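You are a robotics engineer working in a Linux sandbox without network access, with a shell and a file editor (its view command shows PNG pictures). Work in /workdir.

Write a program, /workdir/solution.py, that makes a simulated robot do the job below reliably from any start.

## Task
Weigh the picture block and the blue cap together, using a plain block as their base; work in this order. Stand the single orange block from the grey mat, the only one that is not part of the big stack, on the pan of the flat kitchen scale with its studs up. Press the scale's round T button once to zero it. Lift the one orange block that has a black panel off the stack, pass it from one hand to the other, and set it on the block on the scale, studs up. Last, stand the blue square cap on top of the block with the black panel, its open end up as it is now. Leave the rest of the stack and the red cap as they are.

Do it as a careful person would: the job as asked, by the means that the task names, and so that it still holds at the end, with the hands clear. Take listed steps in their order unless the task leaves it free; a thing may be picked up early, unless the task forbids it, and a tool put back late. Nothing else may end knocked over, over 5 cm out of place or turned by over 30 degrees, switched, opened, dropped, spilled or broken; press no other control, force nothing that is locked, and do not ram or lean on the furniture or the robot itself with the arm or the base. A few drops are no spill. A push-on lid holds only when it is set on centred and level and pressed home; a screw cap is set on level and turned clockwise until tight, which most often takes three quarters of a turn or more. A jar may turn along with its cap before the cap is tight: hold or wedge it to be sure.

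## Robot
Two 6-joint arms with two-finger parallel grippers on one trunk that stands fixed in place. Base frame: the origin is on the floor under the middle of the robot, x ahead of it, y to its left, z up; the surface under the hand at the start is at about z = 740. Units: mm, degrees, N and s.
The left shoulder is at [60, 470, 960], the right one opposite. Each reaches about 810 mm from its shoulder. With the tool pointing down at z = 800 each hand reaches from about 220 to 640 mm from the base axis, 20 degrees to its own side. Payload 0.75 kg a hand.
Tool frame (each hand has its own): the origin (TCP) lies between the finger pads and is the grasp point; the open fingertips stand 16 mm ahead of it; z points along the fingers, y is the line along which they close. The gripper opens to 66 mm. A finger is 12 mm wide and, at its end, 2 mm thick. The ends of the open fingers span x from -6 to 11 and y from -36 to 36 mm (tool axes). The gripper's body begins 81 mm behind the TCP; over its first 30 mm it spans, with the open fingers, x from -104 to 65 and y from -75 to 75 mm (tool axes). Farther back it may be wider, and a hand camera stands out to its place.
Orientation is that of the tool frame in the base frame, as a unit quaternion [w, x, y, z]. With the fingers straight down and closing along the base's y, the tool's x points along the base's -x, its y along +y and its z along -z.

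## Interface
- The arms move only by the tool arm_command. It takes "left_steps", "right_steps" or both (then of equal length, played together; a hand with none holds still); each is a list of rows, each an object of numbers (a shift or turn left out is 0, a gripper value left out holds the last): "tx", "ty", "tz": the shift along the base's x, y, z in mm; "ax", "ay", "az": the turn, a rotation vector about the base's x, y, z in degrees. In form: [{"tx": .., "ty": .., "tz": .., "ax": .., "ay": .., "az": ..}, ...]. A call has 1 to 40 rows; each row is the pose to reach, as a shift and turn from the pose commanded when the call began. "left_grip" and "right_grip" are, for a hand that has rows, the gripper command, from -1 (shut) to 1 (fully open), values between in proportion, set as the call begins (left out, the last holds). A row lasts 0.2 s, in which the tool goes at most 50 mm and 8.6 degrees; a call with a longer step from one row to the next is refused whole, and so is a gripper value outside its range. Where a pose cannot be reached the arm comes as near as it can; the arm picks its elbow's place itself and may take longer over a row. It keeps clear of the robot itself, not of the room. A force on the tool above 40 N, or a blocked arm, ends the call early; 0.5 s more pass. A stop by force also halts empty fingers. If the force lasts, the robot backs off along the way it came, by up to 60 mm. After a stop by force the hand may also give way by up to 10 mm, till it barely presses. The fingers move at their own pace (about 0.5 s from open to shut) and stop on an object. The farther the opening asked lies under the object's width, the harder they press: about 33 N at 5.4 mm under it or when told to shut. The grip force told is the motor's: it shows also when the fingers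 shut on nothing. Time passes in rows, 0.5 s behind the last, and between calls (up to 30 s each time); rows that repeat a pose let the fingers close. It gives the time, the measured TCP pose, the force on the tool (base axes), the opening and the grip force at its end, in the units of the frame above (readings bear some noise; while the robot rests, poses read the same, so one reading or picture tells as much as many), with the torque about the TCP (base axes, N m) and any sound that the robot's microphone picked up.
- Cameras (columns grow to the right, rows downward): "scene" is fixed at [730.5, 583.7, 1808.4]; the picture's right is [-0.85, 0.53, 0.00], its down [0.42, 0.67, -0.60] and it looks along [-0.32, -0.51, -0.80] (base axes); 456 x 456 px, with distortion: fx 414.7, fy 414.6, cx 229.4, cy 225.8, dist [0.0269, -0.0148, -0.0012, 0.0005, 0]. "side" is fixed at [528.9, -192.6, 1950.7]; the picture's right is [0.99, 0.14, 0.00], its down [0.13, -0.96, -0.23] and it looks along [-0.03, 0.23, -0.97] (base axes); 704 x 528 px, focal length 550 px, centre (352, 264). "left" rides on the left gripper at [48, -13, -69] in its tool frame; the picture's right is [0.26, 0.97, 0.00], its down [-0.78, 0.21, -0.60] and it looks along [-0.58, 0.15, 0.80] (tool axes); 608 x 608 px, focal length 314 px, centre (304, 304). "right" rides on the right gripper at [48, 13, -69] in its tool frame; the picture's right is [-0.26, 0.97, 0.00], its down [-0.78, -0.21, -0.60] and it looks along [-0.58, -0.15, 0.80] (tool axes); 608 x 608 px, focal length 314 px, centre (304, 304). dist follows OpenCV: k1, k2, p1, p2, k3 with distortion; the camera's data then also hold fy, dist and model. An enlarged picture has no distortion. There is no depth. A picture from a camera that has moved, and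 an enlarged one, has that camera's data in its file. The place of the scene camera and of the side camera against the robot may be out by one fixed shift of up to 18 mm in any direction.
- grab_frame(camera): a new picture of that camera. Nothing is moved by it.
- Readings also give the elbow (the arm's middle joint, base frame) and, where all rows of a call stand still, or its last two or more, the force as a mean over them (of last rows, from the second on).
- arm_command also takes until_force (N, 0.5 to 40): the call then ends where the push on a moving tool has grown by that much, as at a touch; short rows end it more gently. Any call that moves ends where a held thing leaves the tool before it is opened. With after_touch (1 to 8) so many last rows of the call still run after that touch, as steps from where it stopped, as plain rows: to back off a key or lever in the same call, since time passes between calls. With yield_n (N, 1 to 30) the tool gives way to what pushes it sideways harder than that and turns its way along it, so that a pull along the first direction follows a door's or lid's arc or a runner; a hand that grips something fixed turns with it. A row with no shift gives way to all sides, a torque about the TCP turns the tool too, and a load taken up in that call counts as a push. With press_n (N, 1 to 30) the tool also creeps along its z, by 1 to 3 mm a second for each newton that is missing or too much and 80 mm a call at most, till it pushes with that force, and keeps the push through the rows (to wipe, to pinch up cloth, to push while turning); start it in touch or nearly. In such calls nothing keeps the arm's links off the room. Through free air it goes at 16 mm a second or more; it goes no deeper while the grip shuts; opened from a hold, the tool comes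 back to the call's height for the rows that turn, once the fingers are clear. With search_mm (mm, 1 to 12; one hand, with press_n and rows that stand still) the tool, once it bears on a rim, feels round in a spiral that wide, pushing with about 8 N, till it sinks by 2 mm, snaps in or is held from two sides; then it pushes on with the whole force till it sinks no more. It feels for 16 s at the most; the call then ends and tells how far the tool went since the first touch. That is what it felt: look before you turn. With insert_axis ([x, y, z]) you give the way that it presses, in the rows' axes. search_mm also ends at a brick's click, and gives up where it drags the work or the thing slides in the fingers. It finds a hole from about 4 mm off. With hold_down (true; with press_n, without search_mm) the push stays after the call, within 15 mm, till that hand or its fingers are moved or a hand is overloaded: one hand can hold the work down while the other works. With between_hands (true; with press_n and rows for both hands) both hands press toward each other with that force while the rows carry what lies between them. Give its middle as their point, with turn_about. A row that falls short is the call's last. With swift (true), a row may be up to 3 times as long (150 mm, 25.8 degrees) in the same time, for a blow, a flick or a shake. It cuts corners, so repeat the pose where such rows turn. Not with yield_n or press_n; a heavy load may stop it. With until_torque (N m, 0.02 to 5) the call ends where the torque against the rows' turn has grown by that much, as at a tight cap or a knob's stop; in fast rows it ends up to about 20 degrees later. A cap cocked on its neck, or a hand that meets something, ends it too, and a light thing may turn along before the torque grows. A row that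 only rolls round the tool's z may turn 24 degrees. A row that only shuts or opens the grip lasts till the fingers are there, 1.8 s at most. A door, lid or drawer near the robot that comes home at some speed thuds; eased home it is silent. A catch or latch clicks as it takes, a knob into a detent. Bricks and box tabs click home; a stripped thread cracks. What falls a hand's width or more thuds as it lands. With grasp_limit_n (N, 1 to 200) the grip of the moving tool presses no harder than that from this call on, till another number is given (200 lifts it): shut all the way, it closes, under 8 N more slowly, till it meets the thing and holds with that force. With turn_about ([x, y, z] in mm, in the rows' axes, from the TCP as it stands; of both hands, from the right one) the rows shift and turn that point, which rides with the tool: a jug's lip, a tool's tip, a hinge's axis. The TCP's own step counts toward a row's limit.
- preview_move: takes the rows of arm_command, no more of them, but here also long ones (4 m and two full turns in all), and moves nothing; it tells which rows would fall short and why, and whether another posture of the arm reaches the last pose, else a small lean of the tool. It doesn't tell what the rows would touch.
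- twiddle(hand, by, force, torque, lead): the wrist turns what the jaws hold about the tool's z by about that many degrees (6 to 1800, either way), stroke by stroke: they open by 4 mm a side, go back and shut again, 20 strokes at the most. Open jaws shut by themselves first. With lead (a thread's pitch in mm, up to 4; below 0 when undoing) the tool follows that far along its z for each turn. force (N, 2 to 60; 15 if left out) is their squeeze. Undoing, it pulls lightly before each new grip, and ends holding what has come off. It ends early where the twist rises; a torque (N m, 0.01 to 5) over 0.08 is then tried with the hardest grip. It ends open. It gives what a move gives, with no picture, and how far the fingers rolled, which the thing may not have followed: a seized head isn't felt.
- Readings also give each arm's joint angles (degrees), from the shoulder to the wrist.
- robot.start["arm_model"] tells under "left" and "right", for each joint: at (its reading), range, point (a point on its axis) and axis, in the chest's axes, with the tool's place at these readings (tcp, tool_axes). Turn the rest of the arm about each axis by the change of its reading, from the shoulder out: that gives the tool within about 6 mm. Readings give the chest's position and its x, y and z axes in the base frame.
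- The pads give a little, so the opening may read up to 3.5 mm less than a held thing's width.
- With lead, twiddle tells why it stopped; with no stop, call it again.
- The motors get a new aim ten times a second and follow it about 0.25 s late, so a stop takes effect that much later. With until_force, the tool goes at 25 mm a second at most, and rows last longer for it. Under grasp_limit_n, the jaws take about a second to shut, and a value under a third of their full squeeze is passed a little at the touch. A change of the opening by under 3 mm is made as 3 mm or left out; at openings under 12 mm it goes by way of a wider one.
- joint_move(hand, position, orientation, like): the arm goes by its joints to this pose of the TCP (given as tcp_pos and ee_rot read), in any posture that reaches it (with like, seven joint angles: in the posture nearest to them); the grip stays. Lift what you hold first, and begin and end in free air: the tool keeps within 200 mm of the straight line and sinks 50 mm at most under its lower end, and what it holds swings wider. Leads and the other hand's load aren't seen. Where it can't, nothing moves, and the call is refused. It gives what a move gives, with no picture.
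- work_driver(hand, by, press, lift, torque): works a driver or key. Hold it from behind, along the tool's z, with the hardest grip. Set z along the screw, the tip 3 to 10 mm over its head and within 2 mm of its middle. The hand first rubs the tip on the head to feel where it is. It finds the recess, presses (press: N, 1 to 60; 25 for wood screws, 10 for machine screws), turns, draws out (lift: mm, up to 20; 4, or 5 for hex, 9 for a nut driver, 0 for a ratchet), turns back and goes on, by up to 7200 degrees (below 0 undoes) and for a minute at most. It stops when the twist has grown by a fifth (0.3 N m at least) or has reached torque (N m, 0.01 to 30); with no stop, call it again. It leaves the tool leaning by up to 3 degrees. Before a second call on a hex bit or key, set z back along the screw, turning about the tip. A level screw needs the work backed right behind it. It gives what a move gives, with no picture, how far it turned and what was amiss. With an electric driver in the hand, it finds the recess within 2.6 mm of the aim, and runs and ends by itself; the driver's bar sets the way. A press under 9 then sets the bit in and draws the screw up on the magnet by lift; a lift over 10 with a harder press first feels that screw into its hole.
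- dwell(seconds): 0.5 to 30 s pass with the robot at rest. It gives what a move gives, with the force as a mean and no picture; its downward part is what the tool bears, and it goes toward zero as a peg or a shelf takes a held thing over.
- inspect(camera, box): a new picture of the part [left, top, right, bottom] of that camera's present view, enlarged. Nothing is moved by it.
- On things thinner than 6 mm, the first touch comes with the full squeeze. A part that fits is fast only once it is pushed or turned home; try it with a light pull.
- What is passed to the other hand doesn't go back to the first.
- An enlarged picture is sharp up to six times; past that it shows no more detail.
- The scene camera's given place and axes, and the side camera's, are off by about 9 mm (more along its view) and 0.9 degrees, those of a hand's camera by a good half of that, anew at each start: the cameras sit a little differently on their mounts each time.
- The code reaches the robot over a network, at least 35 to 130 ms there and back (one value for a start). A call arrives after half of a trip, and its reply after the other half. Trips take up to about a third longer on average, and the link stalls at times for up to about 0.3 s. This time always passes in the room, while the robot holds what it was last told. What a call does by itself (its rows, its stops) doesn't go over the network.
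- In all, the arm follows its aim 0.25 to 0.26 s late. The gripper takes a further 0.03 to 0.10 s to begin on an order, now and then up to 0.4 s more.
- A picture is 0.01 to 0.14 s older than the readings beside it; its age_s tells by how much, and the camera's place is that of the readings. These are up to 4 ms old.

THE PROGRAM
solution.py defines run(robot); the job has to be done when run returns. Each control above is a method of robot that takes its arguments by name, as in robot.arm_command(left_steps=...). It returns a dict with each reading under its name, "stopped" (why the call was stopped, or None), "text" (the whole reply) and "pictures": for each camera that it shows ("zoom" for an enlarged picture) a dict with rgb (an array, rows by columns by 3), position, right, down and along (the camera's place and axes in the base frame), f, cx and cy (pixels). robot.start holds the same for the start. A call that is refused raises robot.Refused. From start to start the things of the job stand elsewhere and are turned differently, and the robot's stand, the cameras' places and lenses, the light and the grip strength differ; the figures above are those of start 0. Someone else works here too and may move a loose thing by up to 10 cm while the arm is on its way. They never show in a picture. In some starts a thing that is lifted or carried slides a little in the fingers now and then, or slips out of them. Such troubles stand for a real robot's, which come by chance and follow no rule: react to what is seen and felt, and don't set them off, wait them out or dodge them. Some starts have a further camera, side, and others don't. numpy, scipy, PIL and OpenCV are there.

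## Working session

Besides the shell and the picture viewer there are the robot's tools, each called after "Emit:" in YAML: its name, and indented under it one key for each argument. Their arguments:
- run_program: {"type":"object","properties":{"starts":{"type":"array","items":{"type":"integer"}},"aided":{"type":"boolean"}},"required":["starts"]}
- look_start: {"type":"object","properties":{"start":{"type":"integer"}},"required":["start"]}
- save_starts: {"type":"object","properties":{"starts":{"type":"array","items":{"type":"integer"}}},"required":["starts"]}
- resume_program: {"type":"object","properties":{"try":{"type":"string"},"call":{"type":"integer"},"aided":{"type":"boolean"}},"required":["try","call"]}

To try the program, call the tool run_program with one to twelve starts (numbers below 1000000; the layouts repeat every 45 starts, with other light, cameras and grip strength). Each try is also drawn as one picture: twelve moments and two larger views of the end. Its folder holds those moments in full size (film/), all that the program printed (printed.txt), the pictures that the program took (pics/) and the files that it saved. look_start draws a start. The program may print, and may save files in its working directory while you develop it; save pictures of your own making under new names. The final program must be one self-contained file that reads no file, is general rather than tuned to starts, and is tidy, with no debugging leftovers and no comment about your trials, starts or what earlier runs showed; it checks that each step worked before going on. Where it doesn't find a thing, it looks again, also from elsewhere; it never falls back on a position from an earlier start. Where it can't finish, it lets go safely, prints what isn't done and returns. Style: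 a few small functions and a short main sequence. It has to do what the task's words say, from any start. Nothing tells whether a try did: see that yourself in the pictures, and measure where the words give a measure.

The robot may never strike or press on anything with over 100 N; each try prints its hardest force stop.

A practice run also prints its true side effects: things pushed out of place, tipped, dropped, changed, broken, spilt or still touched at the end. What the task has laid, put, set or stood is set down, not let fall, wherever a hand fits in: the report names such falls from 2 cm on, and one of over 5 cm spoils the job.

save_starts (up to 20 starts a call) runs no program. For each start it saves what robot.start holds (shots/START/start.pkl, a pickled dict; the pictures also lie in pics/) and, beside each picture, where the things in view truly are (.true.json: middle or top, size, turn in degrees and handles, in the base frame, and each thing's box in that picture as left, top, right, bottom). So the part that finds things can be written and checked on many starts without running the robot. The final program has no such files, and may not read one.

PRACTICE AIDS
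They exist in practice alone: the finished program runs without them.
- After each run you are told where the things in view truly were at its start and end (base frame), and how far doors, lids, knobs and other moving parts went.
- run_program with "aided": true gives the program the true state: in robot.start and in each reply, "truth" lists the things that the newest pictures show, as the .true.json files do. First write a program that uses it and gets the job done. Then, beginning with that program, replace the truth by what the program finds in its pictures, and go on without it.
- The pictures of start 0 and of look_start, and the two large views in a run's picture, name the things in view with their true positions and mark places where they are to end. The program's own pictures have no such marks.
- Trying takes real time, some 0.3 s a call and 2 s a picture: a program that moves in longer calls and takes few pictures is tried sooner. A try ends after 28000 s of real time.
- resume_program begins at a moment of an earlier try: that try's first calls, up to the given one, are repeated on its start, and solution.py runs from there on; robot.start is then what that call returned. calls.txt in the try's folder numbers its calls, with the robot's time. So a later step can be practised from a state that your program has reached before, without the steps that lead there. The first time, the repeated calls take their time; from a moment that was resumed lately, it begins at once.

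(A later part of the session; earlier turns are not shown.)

```bash
cd /workdir && cat src/d_kin.py src/e_arm.py src/f_cell.py
```

```text
# ---------------------------------------------------------------- kinematics and clearance

SHOULDER = {"left": np.array([60, 470, 960.0]), "right": np.array([60, -470, 960.0])}
UPPER_ARM, FOREARM, HAND, CRANK = 305.9, 300.0, 199.7, 11.25
LOWEST, HIGHEST = np.array([(-175, -104, 18, -175, -105, -175), (175, 70, 178, 175, 126, 175)])
FINGERTIP = np.array([4.5, 0, 16])
OPEN = 66.0


def links_at(hand, q):
    """Elbow positions and tool poses for rows of joint angles."""
    q = np.atleast_2d(q)
    upper, lower = (rot("ZY", np.c_[q[:, 0], q[:, 1] + pitch]) for pitch in (CRANK, q[:, 2]))
    elbow, T = SHOULDER[hand] + UPPER_ARM * upper[..., 2], np.tile(np.eye(4), (len(q), 1, 1))
    T[:, :3, :3] = lower @ rot("ZYZ", q[:, 3:])
    T[:, :3, 3] = elbow + FOREARM * lower[..., 2] + HAND * T[:, :3, 2]
    return elbow, T


def joints_at(hand, poses):
    """Both sets of joint angles for each tool pose; out of reach, the arm is stretched straight."""
    T = np.reshape(poses, (-1, 4, 4))
    wrist = T[:, :3, 3] - HAND * T[:, :3, 2] - SHOULDER[hand]
    span, azimuth = norm(wrist, axis=1), np.arctan2(wrist[:, 1], wrist[:, 0])
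    pitch = np.arccos(wrist[:, 2] / span)
    rise, fall = (np.arccos(np.clip((a * a + span ** 2 - b * b) / (2 * a * span), -1, 1))
                  for a, b in ((UPPER_ARM, FOREARM), (FOREARM, UPPER_ARM)))
    M = rot("ZY", np.degrees(np.c_[azimuth, pitch + fall])).transpose(0, 2, 1) @ T[:, :3, :3]
    q = np.degrees(np.c_[azimuth, pitch - rise, rise + fall, np.arctan2(M[:, 1, 2], M[:, 0, 2]),
                         np.arccos(M[:, 2, 2].clip(-1, 1)), np.arctan2(M[:, 2, 1], -M[:, 2, 0])])
    q += (0, -CRANK, CRANK, 0, 0, 0)
    return np.stack([q, (q * (1, 1, 1, 1, -1, 1) + (180, 180, 180, 0, 180, 0)) % 360 - 180], 1)


def leeway(q):
    """Degrees left to the nearest joint limit."""
    return np.minimum(q - LOWEST, HIGHEST - q).min(-1)


def straight(*poses, mm=20.0, degrees=4.0):
    """Poses at short intervals along straight lines through the given ones."""
    line = [poses[0]]
    for A, B in zip(poses, poses[1:]):
        step = step_between(A, B)
        count = int(max(norm(step[:3]) / mm, norm(step[3:]) / degrees)) + 1
        line += [stepped(A, step * k / count) for k in range(1, count + 1)]
    return line


def trace(hand, poses, q):
    """Joint angles along the poses, going on from q without a flip of the wrist."""
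    path = []
    for pair in joints_at(hand, poses):
        pair = q + (pair - q + 180) % 360 - 180
        q = pair[np.abs(pair - q).sum(1).argmin()]
        path.append(q)


def sweep(*postures, degrees=3.0):
    """Joint angles at short intervals through the given postures."""
    legs = [np.linspace(a, b, int(np.abs(b - a).max() / degrees) + 2)[1:] for a, b in zip(postures, postures[1:])]
    return np.vstack([postures[0]] + legs)


@cache
def gripper_hull(width):
    """Balls (x, y, z, radius) that outline the gripper in the tool frame."""
    sections = [(16, -0.4, 9.3, 0, 2), (-5, -8, 13.5, 2, 10), (-30, -17, 19, 4, 22), (-50, -26, 31, 6, 24)]
    fingers = [(x, side * (width / 2 + y), z, 0.5) for z, *edges in sections
               for x, y, side in product(edges[:2], edges[2:], (-1, 1))]
    rail = product((-14, 14), np.linspace(-63, 63, 5), [-96], [16])
    cameras = [(55, -13, -77, 12), (55, 13, -77, 12), (-55, 0, -118, 18), (-88, 0, -114, 27)]
    return np.array([*fingers, *rail, *cameras, *product([0], [0], (-140, -170, -200), [42])])


def arm_balls(hand, q, hull):
    """The balls of a hull and of the forearm in the base frame, for rows of joint angles."""
    elbow, T = links_at(hand, q)
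    wrist = T[:, :3, 3] - HAND * T[:, :3, 2]
    forearm = np.linspace(elbow, wrist, 6, endpoint=False, axis=1)
    centres = np.concatenate([hull[:, :3] @ T[:, :3, :3].transpose(0, 2, 1) + T[:, None, :3, 3], forearm], 1)
    return centres.reshape(-1, 3), np.tile(np.r_[hull[:, 3], [40] * 6], len(T))


def bulk(thing):
    """Points spread through a thing's main box, in its frame."""
    corners = thing.shape.corners[0]
    return np.array(list(product(*(np.linspace(a, b, int((b - a) / 35) + 2)
                                   for a, b in zip(corners.min(0), corners.max(0))))))


def clearance(centres, radii, things, enough=40.0):
    """The least distance from balls to the table and the things, up to `enough`; mere points need no margin."""
    radii = np.broadcast_to(radii, len(centres))
    least = min(enough, (centres[:, 2] - radii).min() - TABLE)
    for thing in things:
        local, sizes = apply(inv(thing.T), centres), radii + thing.margin * (radii > 0)
        for planes, corners in zip(thing.shape.planes, thing.shape.corners):
            beyond = np.maximum(corners.min(0) - local, local - corners.max(0))
            near = beyond.max(1) < sizes + least
            if near.any():
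                depth = (local[near] @ planes[:, :3].T - planes[:, 3]).max(1)
                outside = norm(beyond[near].clip(0), axis=1)
                least = min(least, (np.where(outside > 0, np.maximum(depth, outside), depth) - sizes[near]).min())
    return least


# ---------------------------------------------------------------- an arm

FRICTION = np.array([0.17, 1.0, 0.38, 0.25, 0.33, 0.25])
ROW_KEYS = ("tx", "ty", "tz", "ax", "ay", "az")


class Setback(Exception):
    """Something did not go as planned."""


class Arm:
    """One arm. Its true tool pose is the pose that is read, times an error that its camera measures."""

    def __init__(self, cell, hand):
        self.cell, self.hand = cell, hand
        self.signs = np.array([-1, 1, 1, -1, 1, -1]) if hand == "left" else np.ones(6)
        self.error, self.lead = np.eye(4), np.zeros(6)
        self.held, self.hold, self.held_width = None, None, 0.0
        self.mount, self.mount_share = None, -1.0
        self.find_mount(cell.robot.start["pictures"][hand])

    def reading(self, name):
        return self.cell.readings[f"{self.hand}_{name}"]

    @property
    def read_pose(self):
        w, x, y, z = self.reading("ee_rot")
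        return pose(self.reading("tcp_pos"), Rotation.from_quat([x, y, z, w]).as_matrix())

    @property
    def T(self):
        return self.read_pose @ self.error

    @property
    def width(self):
        return self.reading("gripper_width")

    @property
    def q(self):
        q = np.delete(self.reading("joint angles"), 2) * self.signs
        exact = trace(self.hand, [self.read_pose], q)[0]
        return exact if np.abs(exact - q).max() < 5 else q

    def check(self, reply):
        """Takes in the reply to a move; it is a setback if the load was lost or the move was stopped."""
        self.cell.readings, stopped = reply, reply["stopped"]
        self.cell.clicks += "click" in reply["text"]
        if self.held:
            self.held.T = self.T @ self.hold
            if self.width < 0.6 * self.held_width or "left the tool" in (stopped or ""):
                lost, self.held = self.held, None
                note("lost", lost, lost.T[:3, 3], self.width, self.held_width, stopped)
                lost.T = lost.haunts[-1]
                raise Setback(f"the {lost.name} slipped out of the {self.hand} hand")
        if stopped:
            self.lead = np.zeros(6)
            raise Setback(f"the {self.hand} arm was stopped: {stopped}")

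    def command(self, steps, **options):
        rows = [dict(zip(ROW_KEYS, map(float, step))) for step in steps]
        self.check(self.cell.robot.arm_command(**{f"{self.hand}_steps": rows}, **options))

    def swing(self, q):
        """Goes to a posture by the joints."""
        T = links_at(self.hand, q)[1][0]
        turn, like = np.roll(Rotation.from_matrix(T[:3, :3]).as_quat(), 1), np.insert(q * self.signs, 2, 0)
        self.check(self.cell.robot.joint_move(hand=self.hand, position=T[:3, 3].tolist(), orientation=turn.tolist(),
                                              like=like.tolist()))
        self.lead = np.clip(q - self.q, -FRICTION, FRICTION)

    def play(self, path):
        """Plays joint angles as rows, each joint led by as much as its friction holds it back."""
        aims = [path[0] + self.lead]
        for before, q in zip(path, path[1:]):
            self.lead = np.clip(self.lead + 6 * (q - before), -FRICTION, FRICTION)
            aims.append(q + self.lead)
        poses = straight(*links_at(self.hand, aims)[1], mm=45, degrees=8)
        for first in range(0, len(poses) - 1, 40):
            self.command([step_between(poses[first], T) for T in poses[first + 1:first + 41]])
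        distance, angle = gap(self.read_pose, links_at(self.hand, path[-1])[1][0])
        if distance > 35 or angle > 12:
            raise Setback(f"the {self.hand} arm fell short by {distance:.0f} mm and {angle:.0f} degrees")

    def follow(self, path):
        """Follows joint angles; rows can't take the wrist through its flat posture, so there the joints swing."""
        flat = np.flatnonzero(np.abs(path[:, 4]) < 12)
        if len(flat) and path[0, 4] * path[-1, 4] < 0:
            self.play(path[:flat[0] + 1])
            self.swing(path[flat[-1]])
            path = np.vstack([self.q, path[flat[-1]:]])
        self.play(path)

    def postures(self, T):
        """Both sets of joint angles for a true tool pose."""
        return joints_at(self.hand, T @ inv(self.error))[0]

    def line(self, q, *poses, mm=30.0):
        """Joint angles that take the tool from a posture straight through true poses."""
        read = [links_at(self.hand, q)[1][0]] + [T @ inv(self.error) for T in poses]
        return trace(self.hand, straight(*read, mm=mm, degrees=mm / 5), q)

    def balls(self, path, hull):
        return arm_balls(self.hand, path, np.c_[apply(self.error, hull[:, :3]), hull[:, 3]])

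    def glide(self, *poses, mm=20.0):
        self.play(self.line(self.q, *poses, mm=mm))

    def settle(self, T, tolerance=1.0, mm=20.0):
        """Goes straight to a true pose and corrects until the readings agree with it."""
        for _ in range(5):
            distance, angle = gap(self.T, T)
            if distance < tolerance and angle < tolerance:
                return
            self.glide(T, mm=mm)

    def open(self, width=OPEN):
        self.held = None
        self.command([np.zeros(6)], **{f"{self.hand}_grip": 2 * width / OPEN - 1})

    def view(self):
        """A picture from the hand's camera, placed by where it sees the fingers."""
        picture = self.cell.robot.grab_frame(camera=self.hand)["pictures"][self.hand]
        if self.width > OPEN - 2 and self.mount_share < 0.9:
            self.find_mount(picture)
        view = View(picture, self.hand)
        view.T = self.T @ self.mount
        fingers = gripper_hull(self.width)[:32, :3]
        for side in (-1, 1):
            view.hide(apply(self.T, fingers[side * fingers[:, 1] >= self.width / 2]), 1.0)
        self.cell.other(self).hide_from(view)
        return view

    def place_by(self, view):
        """Takes the tool's true pose from its camera's fitted view."""
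        self.error = inv(self.read_pose) @ view.T @ inv(self.mount)

    def hide_from(self, view):
        """Leaves this arm's fingers, gripper, forearm and upper arm out of a view."""
        centres, radii = self.balls(self.q, gripper_hull(self.width))
        for part in (slice(42), slice(32, -6), slice(-7, None)):
            view.hide(centres[part], radii[part] + 5)
        view.hide(np.array([centres[-6], SHOULDER[self.hand]]), 45.0)

    def find_mount(self, picture):
        """Finds the camera's true place on the hand from the outline of the open fingers."""
        view = View(picture, self.hand)
        given, view.T = inv(self.read_pose) @ view.T, np.eye(4)
        shape = finger_shape(OPEN, given)
        for start in np.vstack([np.zeros(3)] + [size * np.eye(3) for size in (5, -5, 10, -10)]):
            fingers = Thing("fingers", shape, shift(*start))
            share = fit([fingers], [view], {fingers: [4, 4, 4, 0.35, 0.35, 0.35]}, reach=8)[0][0]
            if share > self.mount_share:
                self.mount, self.mount_share = given @ inv(fingers.T), share


# ---------------------------------------------------------------- the work cell and looking at it

def aimed(position, heading, lean, roll=0.0):
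    """A tool pose that leans from straight down toward a heading."""
    return pose(position, rot("ZYZ", [heading, 180 - lean, roll]))


REST = np.array([0, -50, 100, 0, 110, 0.0])
LOOKOUTS = [("left", aimed((270, 150, 1230), 0, 10)), ("right", aimed((280, -290, 1230), 0, 12)),
            ("right", aimed((340, -190, 1230), 52, 55)), ("left", aimed((330, 330, 1200), -50, 12)),
            ("right", aimed((420, -430, 1180), 40, 15)), ("right", aimed((250, -150, 1200), -10, 0))]
KEEP_CLEAR = 30.0
WHOLE_TABLE = ((180, -630), (900, 630))


class Cell:
    """The robot and what is known about the things around it."""

    def __init__(self, robot):
        self.robot, self.readings, self.clicks, self.tried = robot, robot.start, 0, []
        self.surveyed = self.zeroed = self.passed = False
        self.left, self.right = Arm(self, "left"), Arm(self, "right")
        self.corrections = {name: np.eye(4) for name in robot.start["pictures"] if name not in SHOULDER}
        self.base = Thing("plain block", add_block(Shape(ORANGE)), hover=55)
        self.picture = Thing("picture block", picture_block_shape(), hover=70)
        self.cap = Thing("blue cap", cap_shape(BLUE), hover=45)
        self.stack, self.red_cap = Thing("stack", stack_shape()), Thing("red cap", cap_shape(RED))
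        self.scale, self.stand = Thing("scale", scale_shape()), Thing("stand", stand_shape(), np.eye(4), KEEP_CLEAR)

    def things(self, *without):
        every = (self.base, self.picture, self.stack, self.cap, self.red_cap, self.scale, self.stand)
        return [thing for thing in every if thing.T is not None and thing not in without]

    def missing(self):
        return [thing for thing in (self.picture, self.base, self.scale, self.cap, self.red_cap) if thing.T is None]

    def loose_things(self):
        return self.things(self.stand, self.stack, self.left.held, self.right.held)

    def other(self, arm):
        return self.right if arm is self.left else self.left

    def fixed_view(self, name, point=None, radius=190.0):
        """A picture from a fixed camera, enlarged around a point if one is given; None if it isn't in sight."""
        if point is None:
            view = View(self.robot.grab_frame(camera=name)["pictures"][name], name)
        else:
            whole = View(self.robot.start["pictures"][name], name)
            pixel, depth = whole.project(apply(inv(self.corrections[name]), point))
            if not whole.sees(pixel):
                return None
            half = np.minimum(radius * whole.f / depth, whole.size.min() / 2 - 1)
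            pixel = pixel.clip(half, whole.size - half)
            box = [int(edge) for edge in (*(pixel - half), *(pixel + half))]
            view = View(self.robot.inspect(camera=name, box=box)["pictures"]["zoom"], name)
        view.T = self.corrections[name] @ view.T
        self.left.hide_from(view)
        self.right.hide_from(view)
        return view

    def room(self, arm, path, hull, things, other=None):
        """The least clearance of an arm along a path; the other arm stands as it is unless its posture is given."""
        centres, radii = arm.balls(path, hull)
        second = self.other(arm)
        theirs, their_radii = second.balls(second.q if other is None else other, gripper_hull(OPEN))
        between = (cdist(centres, theirs) - radii[:, None] - their_radii).min()
        return min(between - KEEP_CLEAR / 2, clearance(centres, radii, things))

    def travel(self, arm, goal):
        """Takes an empty hand to a posture, by way of raised ones where things are in the way."""
        start, hull, things = arm.q, gripper_hull(arm.width), self.things()
        leave, arrive = (np.r_[q[0], -15, 70, q[3:]] for q in (start, goal))
        routes = [(start, *vias, goal) for vias in ([], [arrive], [leave], [leave, arrive])]
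        enough = min(self.room(arm, [start, goal], hull, things) - 3, 35)
        rooms = [min(self.room(arm, sweep(*route), hull, things), enough) for route in routes]
        note("travel", arm.hand, rooms, enough)
        if max(rooms) < min(enough, 5) and goal is not REST:
            raise Setback(f"the {arm.hand} arm has no free way")
        for q in sweep(*routes[np.argmax(rooms)], degrees=60)[1:]:
            try:
                arm.swing(q)
            except self.robot.Refused:
                arm.follow(sweep(arm.q, q))
        arm.error = np.eye(4)

    def park(self, arm):
        if np.abs(arm.q - REST).max() > 10 and not arm.held:
            self.travel(arm, REST)


def register(view, things):
    """Turns a view so that the known things lie where it shows them."""
    turns = []
    for thing in things:
        score, T = search([thing], view, around(thing, 90), thing.T[2, 3], [yaw_of(thing.T)])
        if score > 0.55:
            sight = thing.middle - view.T[:3, 3]
            turns.append(np.cross(unit(sight + T[:3, 3] - thing.T[:3, 3]), unit(sight)))
    if turns:
        view.T = stepped(view.T, np.r_[0, 0, 0, np.degrees(np.median(turns, 0))])


def around(thing, distance):
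    return thing.T[:2, 3] - distance, thing.T[:2, 3] + distance


def places(cell, thing):
    """Where a thing may stand: regions, levels and yaws."""
    nearly_square = np.arange(-20, 21, 4)
    if thing is cell.scale:
        return [(((180, -360), (630, 450)), TABLE, nearly_square)]
    if thing is cell.picture and cell.stack.T is None:
        return [(((540, 60), (900, 600)), STACK_FOOT, nearly_square)]
    yaws = {cell.base: np.arange(0, 180, 6), cell.picture: np.arange(0, 360, 6)}.get(thing, np.arange(0, 90, 9))
    supports = {cell.base: [(cell.scale, SCALE_HEIGHT)], cell.cap: [(cell.picture, STUD_TOP)],
                cell.picture: [(cell.stack, 0), (cell.stack, 25), (cell.base, BODY), (cell.base, STUD_TOP)]}
    return [(WHOLE_TABLE, TABLE, yaws)] + [(around(support, 90), support.T[2, 3] + height, yaws)
                                           for support, height in supports.get(thing, []) if cell.surveyed
                                           and support.T is not None]


def room_at(cell, thing, T, *supports):
    """The clearance around the sides of a thing at a pose."""
    return clearance(apply(T, np.maximum(bulk(thing), (-np.inf, -np.inf, 40))), 0, cell.things(thing, *supports))


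def locate(cell, things, views, slack, guesses, reach, enough=0.75):
    """Fits from the best guess at the first pose in `slack`; returns the share of each outline that is met."""
    results, given = [], {item: item.T for item in slack}
    for span, guess in product((reach, 2 * reach), guesses):
        for item, T in (given | {next(iter(slack)): guess}).items():
            item.T = T
        shares = [share * (count > 20) for share, count in fit(things, views, slack, cell.things(), span)]
        score = shares[0] + 0.3 * sum(shares[1:2]) - 0.03 * bool(results)
        results.append((score, shares, {item: item.T for item in slack}))
        _, shares, poses = max(results, key=lambda result: result[0])
        if shares[0] > (enough if len(results) < len(guesses) else 0.75):
            break
    for item, T in poses.items():
        item.T = T
    note("locate", things[0], [r[1][0] for r in results])
    return shares


def confirm(cell, thing, views, guesses):
    """Looks for a thing near some poses; its place is unknown if it is at none of them."""
    if not guesses or locate(cell, [thing], views, {thing: RESTING}, guesses, 12)[0] < 0.6:
        thing.T = None


def recheck(cell, thing, views):
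    """Keeps a thing's pose if the views show it there, else looks where it has lately been."""
    known = thing.T
    confirm(cell, thing, views, [known] + thing.haunts[:-3:-1])
    note("recheck", thing, thing.T is not None and step_between(known, thing.T))
    if thing.T is None:
        thing.haunts.append(known)
    elif max(gap(known, thing.T)) < 5:
        thing.T = known


def find(cell, thing, view):
    """Searches a view for a thing; at first the picture block is sought together with its stack."""
    group = [thing, cell.stack] if thing is cell.picture and cell.stack.T is None else [thing]
    confirm(cell, thing, [view], thing.haunts[:-4:-1])
    if thing.T is not None:
        return
    finds = {}
    for region, level, yaws in places(cell, thing):
        score, T = search(group, view, region, level, yaws)
        if score > 0.62 and room_at(cell, thing, T, *group) > -20:
            finds[score] = shift(z=level - T[2, 3]) @ T
    if cell.surveyed:
        confirm(cell, thing, [view], [finds[score] for score in sorted(finds, reverse=True)])
    elif finds:
        for member in group:
            member.T = finds[max(finds)]


def find_missing(cell, view):
    for thing in cell.missing():
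        find(cell, thing, view)


def look_out(cell, arm, T):
    """Searches from a lookout of a hand; returns the view, and its pose as it was given."""
    cell.travel(arm, trace(arm.hand, [T], REST)[0])
    view = arm.view()
    given = view.T
    register(view, cell.loose_things())
    fit(cell.loose_things(), [view], {view: HAND_CAMERA}, cell.things(), 12)
    find_missing(cell, view)
    cell.park(arm)
    return view, given


def fit_map(cell, found, given):
    """Fits newly found things and the views to one another; the first fit also corrects the fixed cameras."""
    views = list(given)
    fixed = [] if cell.surveyed else [view for view in views if view.camera not in SHOULDER]
    slack = dict.fromkeys(found, RESTING * (5, 5, 1, 1, 1, 1)) | dict.fromkeys(fixed, FIXED_CAMERA)
    slack |= {view: HAND_CAMERA for view in views if view.camera in SHOULDER}
    for reach in (35, 12):
        shares = fit(cell.loose_things(), views, slack, cell.things(), reach, given)
        if not cell.surveyed:
            cell.stack.T = cell.picture.T
    note("map", views, cell.loose_things(), cell, shares, [t.T[:3, 3] for t in cell.loose_things()])
    for thing, (share, _) in zip(cell.loose_things(), shares):
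        if thing in found and share < 0.55:
            thing.T = None
    for view in fixed:
        cell.corrections[view.camera] = view.T @ inv(given[view]) @ cell.corrections[view.camera]


def survey(cell):
    """Checks the known things and finds the others, with the fixed cameras and from as many lookouts as it takes."""
    views = [cell.fixed_view(name) for name in sorted(cell.corrections, reverse=True)]
    given = {view: view.T for view in views}
    for thing in cell.loose_things():
        recheck(cell, thing, views)
    sought = cell.missing()
    for view in views:
        if not cell.surveyed:
            register(view, cell.loose_things())
        find_missing(cell, view)
    for number, (hand, T) in enumerate(LOOKOUTS):
        arm = getattr(cell, hand)
        if (cell.missing() or number < 2 and not cell.surveyed) and not arm.held:
            given.update([look_out(cell, arm, T)])
    found = [thing for thing in sought if thing.T is not None]
    if found:
        fit_map(cell, found, given)
    needed = [thing.name for thing in cell.missing() if thing is not cell.red_cap]
    if needed:
        for thing in cell.things(cell.stand) if not cell.surveyed else ():
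            thing.T = None
        raise Setback("not found standing: " + ", ".join(needed))
    cell.surveyed = True


def sight(cell, arm, things, reach=25.0):
    """Measures the hand's true pose against things that its camera sees."""
    view = arm.view()
    guesses = [view.T @ pose(rotation=rot("xy", turn)) for turn in ((0, 0), (4, 0), (-4, 0), (0, 4), (0, -4))]
    guesses += [view.T @ shift(z=depth) for depth in (-15, 15)]
    share = locate(cell, things, [view], {view: HAND_CAMERA}, guesses, reach, 0.97)[0]
    distance, angle = gap(guesses[0], view.T)
    note("sight", view, things, cell, share, 99, step_between(guesses[0], view.T))
    if share < 0.55 or distance > 40 or angle > 15:
        raise Setback(f"the {things[0].name} is not where it was")
    arm.place_by(view)


def watch(cell, thing, supports, witness=None, holder=None):
    """Measures a thing against its supports with the fixed cameras and a free hand's camera."""
    point = np.mean([each.middle for each in [thing, *supports[:1]]], 0)
    views = [view for view in (cell.fixed_view(name, point) for name in cell.corrections) if view]
    slack = {view: FIXED_CAMERA / 3 for view in views if supports}
    if witness:
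        views.append(witness.view())
        slack[views[-1]] = HAND_CAMERA
        fit(cell.loose_things(), views[-1:], {views[-1]: HAND_CAMERA}, cell.things(), 30)
    before, guesses = thing.T, [thing.T]
    if holder:
        guesses += [holder.T @ pose(rotation=rot("y", sag)) @ holder.hold for sag in (12, -12, 24, -24)]
    shares = locate(cell, [thing] + supports, views, {thing: LOOSE if holder else RESTING} | slack, guesses, 30)
    if supports and shares[1] < 0.7:
        shares[1] = fit(supports[:1], views, {supports[0]: RESTING / 8}, cell.things(), 6)[0][0]
        note("refit", supports[0], shares[1], supports[0].T[:3, 3])
    note("watch", views, [thing] + supports, cell, shares, step_between(before, thing.T), tilt_of(thing.T))
    for each, share in zip([thing] + supports[:1], shares):
        if share < 0.45:
            thing.T = before
            raise Setback(f"the {each.name} is not seen where it should be")
    if witness:
        witness.place_by(views[-1])
    if holder:
        holder.hold = inv(holder.T) @ thing.T
```

```bash
cd /workdir && cat src/g_plan.py
```

```text
# ---------------------------------------------------------------- planning

HALF_TURN = upright((0, 0, 0), 180)
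SAG = 0.1
Plan = namedtuple("Plan", "cost arm grasp start goal sequel", defaults=(np.inf, None, None, None, None, None))


def tip_at(point, heading, lean, roll):
    return aimed(point, heading, lean, roll) @ shift(*-FINGERTIP)


def block_grasps():
    """Tool poses on a block's studs, and their costs: fingers that close along the block hold it more rigidly."""
    grasps = []
    for end, roll in product((-1, 1), (0, 180)):
        for lean, cost in ((70, 1.5), (55, 2.0), (40, 3.0)):
            tool = tip_at((end * (STUD_X - 9), 0, BODY + 10), 90 + 90 * end, lean, roll)
            grasps.append((tool, cost if roll else cost + 1.5))
        for heading, lean in product((-90, 90), (0, 15, 30, 45, 60)):
            tool = tip_at((end * STUD_X, 0, BODY + 9), heading, lean, roll)
            grasps.append((tool, (lean / 60) ** 2 * (1 if roll else 2)))
    return columns(grasps)


def cap_grasps():
    """Tool poses that pinch one of the cap's walls, and their costs; leaning fingers keep clear of the next wall."""
    grasps = []
    for wall, side, roll in product(range(0, 360, 90), (-1, 1), (0, 180)):
        for lean, ahead, depth in ((0, 0, 22), (15, 4, 22), (30, 14, 20), (45, 23, 15)):
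            tool = tip_at(((CAP_SIDE - CAP_WALL) / 2, side * ahead, CAP_HEIGHT - depth), side * 90, lean, roll)
            grasps.append((upright((0, 0, 0), wall) @ tool, (lean / 42) ** 4 + (lean / 60) * (1 if roll else 1.3)))
    return columns(grasps)


def columns(rows):
    return tuple(map(np.array, zip(*rows)))


def approach(tool):
    """Where the hand looks from afar, where it looks again, and the tool pose itself."""
    return [shift(z=up) @ tool @ shift(z=-back) for up, back in ((30, 105), (22, 28), (0, 0))]


def lifted(cell, thing):
    """Where a thing is clear of what it stands on and, in the stack, of the block behind it."""
    in_stack = gap(thing.T, cell.stack.T)[0] < 20
    return thing.hover @ thing.T @ shift(y=-45 * in_stack)


def strain(q, swinging=False):
    """The cost of postures near the end of the reach, near joint limits or, on a straight line, with a flat wrist."""
    cost = (32 / (q[..., 2] - 20).clip(1e-3)) ** 2 + (8 / (leeway(q) - 1).clip(1e-3)) ** 2
    return cost + np.logical_not(swinging) * (13 / np.abs(q[..., 4]).clip(1e-3)) ** 3


def least_strain(arm, tools):
    """About the least that it costs to be at each tool pose and a little above it."""
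    costs = np.maximum(*(strain(joints_at(arm.hand, shift(z=up) @ tools)) for up in (0, 35)))
    return costs.min(1).reshape(np.shape(tools)[:-2])


def crowding(room):
    return (14 / room) ** 2 if room > 1 else np.inf


def path_cost(cell, arm, path, hull, things, other=None, swinging=False):
    cost = strain(path, swinging).max()
    if cost > 100 or np.abs(np.diff(path, axis=0)).max(initial=0) > 25:
        return np.inf
    return cost + crowding(cell.room(arm, path, hull, things, other))


def best_of(plans):
    return min(plans, key=lambda plan: plan.cost, default=Plan())


def cheapest(bounds, evaluate, tries=300):
    """The best plan that `evaluate` gives for an index; `bounds` holds the least that each can cost.

    The longer the search takes, the more a further plan has to promise."""
    best = Plan()
    for count, flat in enumerate(np.argsort(bounds, axis=None)[:tries]):
        if bounds.flat[flat] + count / 50 >= min(0.85 * best.cost, 200):
            break
        best = best_of([best, evaluate(*np.unravel_index(flat, bounds.shape))])
    return best


def ways_in(cell, arm, tool, things, other=None, width=OPEN):
    """Cost and joint path of the approach to a tool pose, for each posture that makes it."""
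    afar, *closer = approach(tool)
    failed = 2 * sum(max(gap(tool, T)) < 12 for T in cell.tried)
    paths = [arm.line(q, *closer) for q in arm.postures(afar)]
    ways = [(failed + path_cost(cell, arm, path, gripper_hull(width), things, other), path) for path in paths]
    return [way for way in ways if way[0] < np.inf]


def routes(cell, start, end):
    """Poses that lead away from a start, and the pose from which to come to an end: the lowest routes first."""
    if gap(start, cell.stack.T)[0] < 120:
        beside = start @ shift(y=-100)
        yield [beside, shift(z=-150) @ beside], end
    for extra in (-np.inf, 0, 45, 90, 140):
        level = max(start[2, 3], end[2, 3]) + extra
        up, over = (shift(z=max(level - T[2, 3], 0)) @ T for T in (start, end))
        yield [up], over


def fall_risk(poses, start, end):
    """The cost of carrying a thing higher than it has to be."""
    return max(np.mean(poses, 0)[2, 3] - min(end[2, 3], (start + end)[2, 3] / 2) - 20, 0) / 70


def way_across(cell, arm, thing, grasp, q, start, end):
    """Cost and joint path of a carry that keeps as low as is safe; its middle leg is a line or a swing."""
    load = bulk(thing)
    load[load[:, 2] < 1, 2] = -SAG * np.ptp(load[:, 0])
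    load = apply(inv(grasp), load)
    hull, best = np.vstack([gripper_hull(OPEN), np.c_[load, np.zeros(len(load))]]), (100, None)
    free = len(arm.line(q, start @ grasp)) + 1
    for away, over in routes(cell, start, end):
        least = fall_risk([away[-1], over], start, end) + max(0.8, strain(arm.postures(over @ grasp), True).min())
        if least > best[0]:
            continue
        first = arm.line(q, *np.array([start, *away]) @ grasp)
        swings = [sweep(first[-1], goal) for goal in arm.postures(over @ grasp)]
        for swinging, middle in zip((False, True, True), [arm.line(first[-1], over @ grasp), *swings]):
            poses = links_at(arm.hand, middle)[1] @ arm.error @ inv(grasp)
            cost = fall_risk(poses, start, end) + swinging * (1 + (tilt_of(poses).max() / 20) ** 2)
            if cost + strain(middle[1:], swinging).max() < best[0]:
                legs = first, middle[1:-1], arm.line(middle[-1], end @ grasp)
                path, swung = np.vstack(legs), np.repeat([False, swinging, False], [len(leg) for leg in legs])
                cost += path_cost(cell, arm, path[free:], hull, cell.things(thing), REST, swung[free:])
                best = (cost, path) if cost < best[0] else best
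    return best


def delivery_cost(cell, arm, thing, grasp, q, start, goal):
    """The cost of carrying a thing from a free pose, setting it down at its goal and backing off."""
    cost, path = way_across(cell, arm, thing, grasp, q, start, thing.hover @ goal)
    if path is None:
        return np.inf
    path = arm.line(path[-1], *approach(goal @ grasp)[::-1])
    return cost / 2 + path_cost(cell, arm, path, gripper_hull(OPEN), cell.things(thing), REST)


def plan_move(cell, arms, thing, grasps, goals, start, other=None):
    """The best hand, grasp and goal for moving a thing; grasps and goals come with costs of their own."""
    (grasps, grasp_costs), (goals, goal_costs) = grasps, goals
    own = np.add.outer(grasp_costs, goal_costs)
    bounds = np.array([own + least_strain(arm, start @ grasps)[:, None]
                       + 1.5 * least_strain(arm, goals @ grasps[:, None]) + 0.5 for arm in arms])

    def deliver(arm, g, cost, path, k):
        cost += delivery_cost(cell, arm, thing, grasps[g], path[-1], thing.hover @ start, goals[k])
        return Plan(own[g, k] + cost, arm, grasps[g], path[0], goals[k])

    def evaluate(a, g):
        return best_of(cheapest(bounds[a, g] + cost, partial(deliver, arms[a], g, cost, path), 6)
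                       for cost, path in ways_in(cell, arms[a], start @ grasps[g], cell.things(thing), other))

    return cheapest(bounds.min(-1), evaluate)


def plan_delivery(cell, arm, goals):
    """The best goal for the thing that a hand holds."""
    (goals, costs), grasp = goals, inv(arm.hold)

    def evaluate(k):
        return Plan(costs[k] + delivery_cost(cell, arm, arm.held, grasp, arm.q, arm.held.T, goals[k]), arm, goal=goals[k])

    return cheapest(costs + 1.5 * least_strain(arm, goals @ grasp), evaluate, 30)


def plan_relay(cell, arms, thing, grasps, goals):
    """Like plan_move, but by way of a free spot on the table where that is much easier."""
    direct = plan_move(cell, arms, thing, grasps, goals, thing.T)
    if direct.cost < 7:
        return direct
    spots = free_spots(cell, thing)
    first, second = (np.min([grasps[1] + least_strain(arm, spots[:, None] @ grasps[0])
                             + (costs[:, None] + least_strain(arm, ends[:, None] @ grasps[0])).min(0)
                             for arm in arms], axis=(0, 2)) for ends, costs in ((thing.T[None], np.zeros(1)), goals))

    def evaluate(k):
        there = plan_move(cell, arms, thing, grasps, (spots[k:k + 1], [0]), thing.T)
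        on = plan_move(cell, arms, thing, grasps, goals, spots[k]) if there.arm else there
        return there._replace(cost=3 + there.cost / 2 + on.cost, sequel=on)

    return best_of([direct, cheapest(3 + first / 2 + second, evaluate, 8)])


def free_spots(cell, thing):
    """Poses on the table where a thing has room."""
    spots = [upright((x, y, TABLE), yaw) for x, y, yaw in
             product(range(250, 600, 75), range(-360, 100, 40), range(0, 360, 30))]
    return np.array([T for T in spots if room_at(cell, thing, T) > 35])


def press_options(cell):
    """Ways to press the T button with shut fingers, the easiest first, each with the balls that the hand sweeps."""
    tools, own = columns((tip_at(BUTTON, heading, lean, roll), (lean / 35) ** 2) for heading, lean, roll in
                         product(range(-120, 121, 30), (5, 15, 25, 35), range(0, 360, 30)))
    things, hull, options = cell.things(cell.scale, cell.base), gripper_hull(0.0), []
    for arm in (cell.left, cell.right):
        costs = own + least_strain(arm, cell.scale.T @ tools)
        for tool, cost in zip(tools[costs < 4], costs[costs < 4]):
            balls = np.vstack([apply(T, hull[:, :3]) for T in approach(cell.scale.T @ tool)]), np.tile(hull[:, 3], 3)
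            options.append((Plan(cost + crowding(clearance(*balls, things)), arm, tool), balls))
    return sorted(options, key=lambda option: option[0].cost)[:100]


def press_costs(options, base):
    return np.array([plan.cost + crowding(clearance(*balls, [base])) for plan, balls in options])


def plan_press(cell):
    """The best hand and tool pose for the T button."""
    options = press_options(cell)
    costs = press_costs(options, cell.base)

    def evaluate(k):
        plan = options[k][0]
        ways = ways_in(cell, plan.arm, cell.scale.T @ plan.grasp, cell.things(cell.scale), width=0.0)
        return best_of(plan._replace(cost=costs[k] + cost, start=path[0]) for cost, path in ways)

    return cheapest(costs, evaluate)


def base_goals(cell):
    """Poses of the plain block on the pan, costed by how well the button and the block's top can then be reached."""
    (grasps, grasp_costs), options, goals = block_grasps(), press_options(cell), []
    for x, y, yaw in product((0, 10, 18), (-26, -13, 0, 13), range(70, 131, 10)):
        T = cell.scale.T @ upright(np.add(PAN, (x, y, 0)), yaw)
        cost = (x / 20) ** 2 + (y / 15) ** 2 + ((yaw - 90) / 40) ** 2
        cost += crowding(room_at(cell, cell.base, T, cell.scale))
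        cost += press_costs(options, Thing("block", cell.base.shape, T)).min(initial=50)
        cost += (grasp_costs + least_strain(cell.right, cell.picture.hover @ T @ shift(z=BODY) @ grasps)).min()
        goals += [(T, cost), (T @ HALF_TURN, cost)]
    goals, costs = columns(goals)
    return goals, costs - costs.min(initial=100)


def plan_offer(cell, goals):
    """The left hand's plan to hold out the picture block where the right hand can best take it on."""
    left, right, thing, (grasps, costs) = cell.left, cell.right, cell.picture, block_grasps()
    spots, own = columns((upright((x, y, z), yaw), (z - TABLE) / 50 - 1.3 + (x < 450)) for x, y, z, yaw in
                         product((400, 470, 540), range(-190, 51, 80), (805, 850, 900), (-15, -30, -45, -75)))
    onward = costs + 1.5 * least_strain(right, goals[:, None] @ grasps).min(0)
    taking = (onward + least_strain(right, spots[:, None] @ grasps))[:, grasps[:, 0, 3] > 0].min(1)
    if left.held:
        grasps, costs = inv(left.hold)[None], np.zeros(1)
    spots = spots[:, None] @ np.where(grasps[:, :1, 3:] > 0, HALF_TURN, np.eye(4))
    own = own[:, None] + costs
    bounds = own + taking[:, None] + least_strain(left, spots @ grasps) + 2
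    bounds += 0 if left.held else least_strain(left, thing.T @ grasps)

    @cache
    def picks(g):
        return [(0, [left.q])] if left.held else ways_in(cell, left, thing.T @ grasps[g], cell.things(thing, cell.stack))

    def offer(s, g, cost, way):
        start = thing.T if left.held else lifted(cell, thing)
        across, path = way_across(cell, left, thing, grasps[g], way[-1], start, spots[s, g])
        onward = plan_taking(cell, spots[s, g], grasps[g], goals, path[-1]).cost if across < 20 else np.inf
        return Plan(own[s, g] + cost + across + onward, left, grasps[g], way[0], spots[s, g])

    return cheapest(bounds, lambda s, g: best_of(offer(s, g, *pick) for pick in picks(g)), 100)


def plan_taking(cell, spot, offered, goals, giver=None):
    """The right hand's plan to take the picture block by its free stud and to set it down."""
    grasps, costs = block_grasps()
    free = grasps[:, 0, 3] * offered[0, 3] < 0
    return plan_move(cell, [cell.right], cell.picture, (grasps[free], costs[free]), (goals, np.zeros(len(goals))),
                     spot, giver)


def plan_witness(cell, arm, point):
    """A posture from which a free hand's camera has a clear view of a point."""
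    tools, own = columns((aimed(point, heading, lean, 180) @ shift(x=85, z=-distance), (90 - lean) / 30)
                         for heading, lean, distance in product(range(-150, 151, 15), (45, 60, 75, 90), (200, 260)))
    hull = np.vstack([gripper_hull(OPEN), [(20, 0, 40, 25), (0, 0, 70, 25)]])
    postures = joints_at(arm.hand, tools)

    def evaluate(k, branch):
        q = postures[k, branch]
        return Plan(own[k] + strain(q) + 9 * crowding(cell.room(arm, q, hull, cell.things())), arm, start=q)

    return cheapest(own[:, None] + strain(postures), evaluate)
```

```bash
cd /workdir && cat src/h_steps.py x_dev.py x_noside.py mk.sh ed.py
```

```text
# ---------------------------------------------------------------- handling things

STUD_GRIP = 52.0


def reach(cell, plan, things):
    """Brings the hand to just before a pose on the first of the things, looking twice on the way."""
    if not plan.arm:
        raise Setback(f"no hand can get at the {things[0].name}")
    arm = plan.arm
    cell.tried.append(things[0].T @ plan.grasp)
    cell.travel(arm, plan.start)
    for span, tolerance in ((30, 2), (12, 1)):
        sight(cell, arm, things, span)
        arm.settle(approach(things[0].T @ plan.grasp)[1], tolerance)


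def take(cell, plan, thing, *landmarks):
    """Grips a thing as planned."""
    arm = plan.arm
    note("plan", thing, plan.cost, arm and arm.hand, plan.start, arm and plan.goal[:3, 3], bool(plan.sequel))
    reach(cell, plan, [thing, *landmarks])
    arm.settle(thing.T @ plan.grasp, 1.5, mm=10)
    hold = inv(arm.T) @ thing.T
    miss = step_between(thing.T @ plan.grasp, arm.T)
    arm.open(0.0)
    note("gripped", arm.width, arm.reading("grasp_force"), miss, step_between(thing.T @ plan.grasp, arm.T))
    if abs(arm.width - (7 if thing is cell.cap else STUD_GRIP)) > 4:
        raise Setback(f"the fingers missed the {thing.name}")
    arm.held, arm.hold, arm.held_width = thing, hold, arm.width


def lift(cell, arm):
    """Lifts the held thing straight up until the readings show it free, and only then away from its neighbours."""
    arm.held.haunts.append(arm.held.T)
    clear = lifted(cell, arm.held) @ inv(arm.hold)
    arm.settle(shift(z=0.75 * arm.held.hover[2, 3]) @ arm.T, 8, mm=8)
    arm.glide(clear)


def carry_path(cell, arm, end):
    cost, path = way_across(cell, arm, arm.held, inv(arm.hold), arm.q, arm.held.T, end)
    if path is None:
        raise Setback(f"there is no way to carry the {arm.held.name}")
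    note("carry", cost, path[0], path[-1], np.abs(path[:, 4]).min(), "z", (links_at(arm.hand, path)[1] @ arm.error @ arm.hold)[::len(path) // 7 + 1, 2, 3].astype(int) - 740)
    return sweep(*path, degrees=2.5)


def carry(cell, arm, end):
    """Carries the held thing to a pose; a block's length short of it, a look shows how the thing hangs by now."""
    path = carry_path(cell, arm, end)
    places = (links_at(arm.hand, path)[1] @ arm.error @ arm.hold)[:, :2, 3]
    halts = np.flatnonzero((norm(places - end[:2, 3], axis=1) > LENGTH + 35) & (np.abs(path[:, 4]) > 20))
    arm.follow(path[:halts.max(initial=0) + 1])
    with suppress(Setback):
        watch(cell, arm.held, [], None, arm)
        near_truth(cell.robot, arm.held)
    arm.follow(carry_path(cell, arm, end))


def release(arm):
    """Opens the hand and backs it out the way it came in."""
    arm.open()
    afar, near, _ = approach(arm.T)
    arm.settle(near, 15)
    arm.glide(afar)


def post_witness(cell, arm, point):
    """Brings a free hand to where its camera sees a point."""
    plan = plan_witness(cell, arm, point)
    note("witness", plan.cost, plan.start)
    if plan.arm:
        cell.travel(arm, plan.start)
    return plan.arm


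def line_up(cell, arm, target, supports, witness, tolerance=1.5):
    """Moves the held thing until it is seen at the target."""
    thing = arm.held
    for _ in range(4):
        watch(cell, thing, supports, witness, arm)
        near_truth(cell.robot, thing)
        distance, angle = gap(thing.T, target)
        if distance < 1.7 * tolerance and angle < tolerance:
            return
        arm.settle(target @ inv(arm.hold))


def set_down(cell, arm, goal, supports):
    """Carries the held thing to its goal and lets go once it is seen to stand there."""
    thing = arm.held
    thing.haunts.append(goal)
    carry(cell, arm, thing.hover @ goal)
    witness = post_witness(cell, cell.other(arm), goal[:3, 3]) if supports else None
    line_up(cell, arm, shift(z=38 if thing is cell.picture else 25) @ goal, supports, witness)
    for depth in range(5, 24, 6):
        arm.glide(shift(z=-depth) @ goal @ inv(arm.hold), mm=6)
        note("down", step_between(goal, thing.T), arm.reading("wrist_force"))
        if thing.T[2, 3] > goal[2, 3] - depth + 3:
            break
    watch(cell, thing, supports, witness, arm)
    near_truth(cell.robot, thing)
    if thing.T[2, 3] - goal[2, 3] > (12 if witness else 20):
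        raise Setback(f"the {thing.name} does not sit down")
    arm.glide(shift(z=3) @ arm.T)
    release(arm)
    thing.T = upright((*thing.T[:2, 3], goal[2, 3]), yaw_of(thing.T))
    watch(cell, thing, supports, witness)
    near_truth(cell.robot, thing)
    cell.park(cell.other(arm))
    cell.park(arm)
    watch(cell, thing, supports)
    near_truth(cell.robot, thing)


def stands_at(cell, thing, goals):
    return thing in cell.loose_things() and any(max(gap(goal, thing.T)) < 10 for goal in goals[0])


def move(cell, arms, thing, grasps, goals, supports):
    """Moves a thing to one of its goals, by way of the table if no one hand reaches both places."""
    for _ in range(4):
        if stands_at(cell, thing, goals):
            return
        holder = next((arm for arm in (cell.left, cell.right) if arm.held), None)
        if holder:
            plan = plan_delivery(cell, holder, goals) if holder.held is thing else Plan()
        else:
            plan = plan_relay(cell, arms, thing, grasps, goals)
            take(cell, plan, thing)
            lift(cell, plan.arm)
        if plan.arm:
            set_down(cell, plan.arm, plan.goal, [] if plan.sequel else supports)
        else:
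            put_aside(cell, holder)
    raise Setback(f"the {thing.name} does not stand where it should")


def put_aside(cell, arm):
    """Sets what a hand holds on a free spot of the table."""
    spots = free_spots(cell, arm.held)
    plan = plan_delivery(cell, arm, (spots, norm(spots[:, :3, 3] - arm.held.T[:3, 3], axis=1) / 100))
    if not plan.arm:
        raise Setback(f"there is no room for the {arm.held.name}")
    set_down(cell, arm, plan.goal, [])


def back_off(cell):
    """Takes both hands clear of things after a setback; what they hold stays in them."""
    for arm in sorted((cell.left, cell.right), key=lambda arm: arm.held is not None):
        if arm.held:
            arm.glide(shift(z=30) @ arm.T, mm=10)
        elif np.abs(arm.q - REST).max() > 10:
            arm.open()
            if cell.room(arm, arm.q, gripper_hull(OPEN), cell.things()) < 35:
                release(arm)
            cell.park(arm)


# ---------------------------------------------------------------- the job

def base_stands(cell):
    on_pan = gap(cell.scale.T @ shift(*PAN), cell.base.T)[0] < 40
    return on_pan and (cell.zeroed or stands_at(cell, cell.base, base_goals(cell)))


def stand_base(cell):
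    move(cell, [cell.left, cell.right], cell.base, block_grasps(), base_goals(cell), [cell.scale])


def zero_scale(cell):
    """Presses the T button, a little deeper each time, until it clicks."""
    plan = plan_press(cell)
    note("plan", plan.cost, plan.start)
    if plan.arm:
        plan.arm.open(0.0)
    reach(cell, plan, [cell.scale])
    arm, tool, clicks = plan.arm, cell.scale.T @ plan.grasp, cell.clicks
    arm.settle(shift(z=16) @ tool, mm=10)
    arm.glide(shift(z=6) @ tool, mm=5)
    for _ in range(8):
        cell.zeroed = cell.clicks > clicks
        note("press", step_between(tool, arm.T), arm.reading("wrist_force"), cell.zeroed)
        arm.glide(shift(z=-3) @ arm.T, mm=5)
        if cell.zeroed:
            break
    cell.zeroed = cell.clicks > clicks
    arm.glide(shift(z=20) @ arm.T, *approach(tool)[1::-1])
    sight(cell, arm, [cell.scale])
    cell.park(arm)
    arm.open()
    if not cell.zeroed:
        raise Setback("the T button did not click")


def picture_goals(cell):
    return columns((cell.base.T @ upright((0, 0, BODY), yaw), 0) for yaw in (0, 180))


def pass_picture(cell):
    """The left hand lifts the picture block and the right hand takes it over."""
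    left, thing, goals = cell.left, cell.picture, picture_goals(cell)[0]
    offer = plan_offer(cell, goals)
    if not left.held:
        take(cell, offer, thing, *[cell.stack] * int(gap(thing.T, cell.stack.T)[0] < 20))
        lift(cell, left)
    elif not offer.arm:
        put_aside(cell, left)
        raise Setback("the left hand needs another hold on the picture block")
    carry(cell, left, offer.goal)
    line_up(cell, left, offer.goal, [], None, 4)
    take(cell, plan_taking(cell, thing.T, inv(left.hold), goals), thing)
    cell.passed = True
    release(left)
    cell.park(left)


def picture_stands(cell):
    return stands_at(cell, cell.picture, picture_goals(cell))


def stand_picture(cell):
    if not cell.passed:
        pass_picture(cell)
    move(cell, [cell.right], cell.picture, block_grasps(), picture_goals(cell), [cell.base, cell.scale])


def cap_goals(cell):
    return columns((cell.picture.T @ upright((0, 0, STUD_TOP), yaw), 0) for yaw in range(0, 360, 15))


def cap_stands(cell):
    return stands_at(cell, cell.cap, cap_goals(cell))


def stand_cap(cell):
    supports = [cell.picture, cell.base, cell.scale]
    move(cell, [cell.left, cell.right], cell.cap, cap_grasps(), cap_goals(cell), supports)


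def let_go(cell):
    """Ends safely: what a hand still holds goes to a free spot, or else straight down until it touches."""
    for arm in (cell.left, cell.right):
        with suppress(Setback, cell.robot.Refused):
            if arm.held:
                put_aside(cell, arm)
        with suppress(Setback, cell.robot.Refused):
            if arm.held:
                depths = np.linspace(0, TABLE - arm.held.T[2, 3] - 5, 40)
                arm.command([(0, 0, z, 0, 0, 0) for z in depths], until_force=15)
        arm.held = None
    with suppress(Setback, cell.robot.Refused):
        back_off(cell)


Step = namedtuple("Step", "name is_done work")
JOB = [Step("standing the plain block on the scale", base_stands, stand_base),
       Step("zeroing the scale", lambda cell: cell.zeroed, zero_scale),
       Step("passing the picture block on to the plain block", picture_stands, stand_picture),
       Step("standing the blue cap on top", cap_stands, stand_cap)]
ROUNDS = 18


def run(robot):
    """Clears the hands, looks, and works on the first step that is not done, until all are."""
    cell, undone = Cell(robot), JOB
    CELL[0] = cell
    for _ in range(ROUNDS):
        try:
            back_off(cell)
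            survey(cell)
            undone = list(dropwhile(lambda step: step.is_done(cell), JOB))
            if not undone:
                return
            note("STEP", undone[0].name)
            undone[0].work(cell)
        except (Setback, robot.Refused) as setback:
            note("SETBACK", setback, true_brief(cell.robot))
            print("Setback:", setback)
    let_go(cell)
    print("Not done:", "; ".join(step.name for step in undone))
import pickle,os
np.set_printoptions(precision=1,suppress=True,linewidth=200,legacy='1.25')
_n=[0];_log=open('log.txt','w');CELL=[None]
def overlay(view,things,scene=()):
    im=np.ascontiguousarray((view.rgb[:,:,::-1]).clip(0,255).astype(np.uint8))
    scene=list(things)+[t for t in scene if t not in things]
    for t in things:
        m=match_edges(t,view,scene,3,False)
        if m is None: continue
        e,n=edge_errors(t,view,m)[:2]
        for p,ok in zip(view.project(apply(t.T,m[0]))[0],m[3]&(abs(e)<.8+n)):
            cv2.circle(im,tuple(np.rint(p*16).astype(int)),24,(0,255,0) if ok else (255,0,255),-1,cv2.LINE_AA,4)
    return im
def fmt(a):
    if isinstance(a,(float,np.floating)): return '%.2f'%a
    if isinstance(a,(list,tuple)): return '('+' '.join(fmt(x) for x in a)+')'
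    if isinstance(a,Thing): return a.name
    return str(a)
def note(tag,*a):
    if a and isinstance(a[0],(View,list)) and len(a)>2 and isinstance(a[2],Cell):
        views=a[0] if isinstance(a[0],list) else [a[0]]
        for v in views:
            _n[0]+=1;im=overlay(v,a[1],a[2].things());cv2.putText(im,'%d %s %s'%(_n[0],tag,v.camera),(5,20),0,.7,(255,255,0),2)
            cv2.imwrite('ov%03d.jpg'%_n[0],im)
        tag+=' #%d %s'%(_n[0],a[1][0].name);a=a[3:]
    print('%5.1f'%CELL[0].readings['time'] if CELL[0] else '',tag,*map(fmt,a),file=_log,flush=True)
def true_things(robot):
    if 'truth' not in robot.start: return []
    return robot.grab_frame(camera='side' if 'side' in robot.start['pictures'] else 'scene').get('truth',[])
def near_truth(robot,thing):
    ts=[t for t in true_things(robot) if 'centre' in t and t['name'] in('block','star block','cap marker')]
    if not ts: return
    c=thing.middle;t=min(ts,key=lambda t:norm(np.array(t['centre'])-c))
    note('truth',thing.name,t['centre'],t['yaw'],'tilt',t.get('tilt'),'| est',apply(thing.T,(0,0,63.5 if 'block' in thing.name else 47)),yaw_of(thing.T),tilt_of(thing.T))
def true_brief(robot):
    return [(t['name'],t['centre'],t['yaw'],t.get('tilt')) for t in true_things(robot) if 'centre' in t and t['name'] in('block','star block','cap marker','scale')]
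_run=run
def run(robot):
    import traceback,time
    t0=time.process_time()
    try: _run(robot)
    except Exception: note('CRASH',traceback.format_exc());print('CRASH',traceback.format_exc()[-300:])
    note('cpu',time.process_time()-t0)
_note=note;_seen=[]
class Enough(Exception): pass
def note(tag,*a):
    _note(tag,*a)
    if tag=='SETBACK':
        _seen.append(str(a[0]))
        if 'slipped' not in _seen[-1] and _seen.count(_seen[-1])>=3: raise Enough()
_run2=run
def run(robot):
    class P:
        def __getattr__(s,k): return getattr(robot,k)
    p=P();p.start=dict(robot.start);p.start['pictures']={k:v for k,v in robot.start['pictures'].items() if k!='side'}
    global true_things
    true_things=lambda r:robot.grab_frame(camera='side').get('truth',[]) if 'truth' in robot.start else []
    _run2(p)
#!/bin/bash
cat src/*.py "$@" > solution.py; python3 -c "import solution"
def sub(f,a,b,n=1):
    f='/workdir/src/'+f if '/' not in f else f
    s=open(f).read(); assert a in s,(f,a); open(f,'w').write(s.replace(a,b) if n==0 else s.replace(a,b,n))
```

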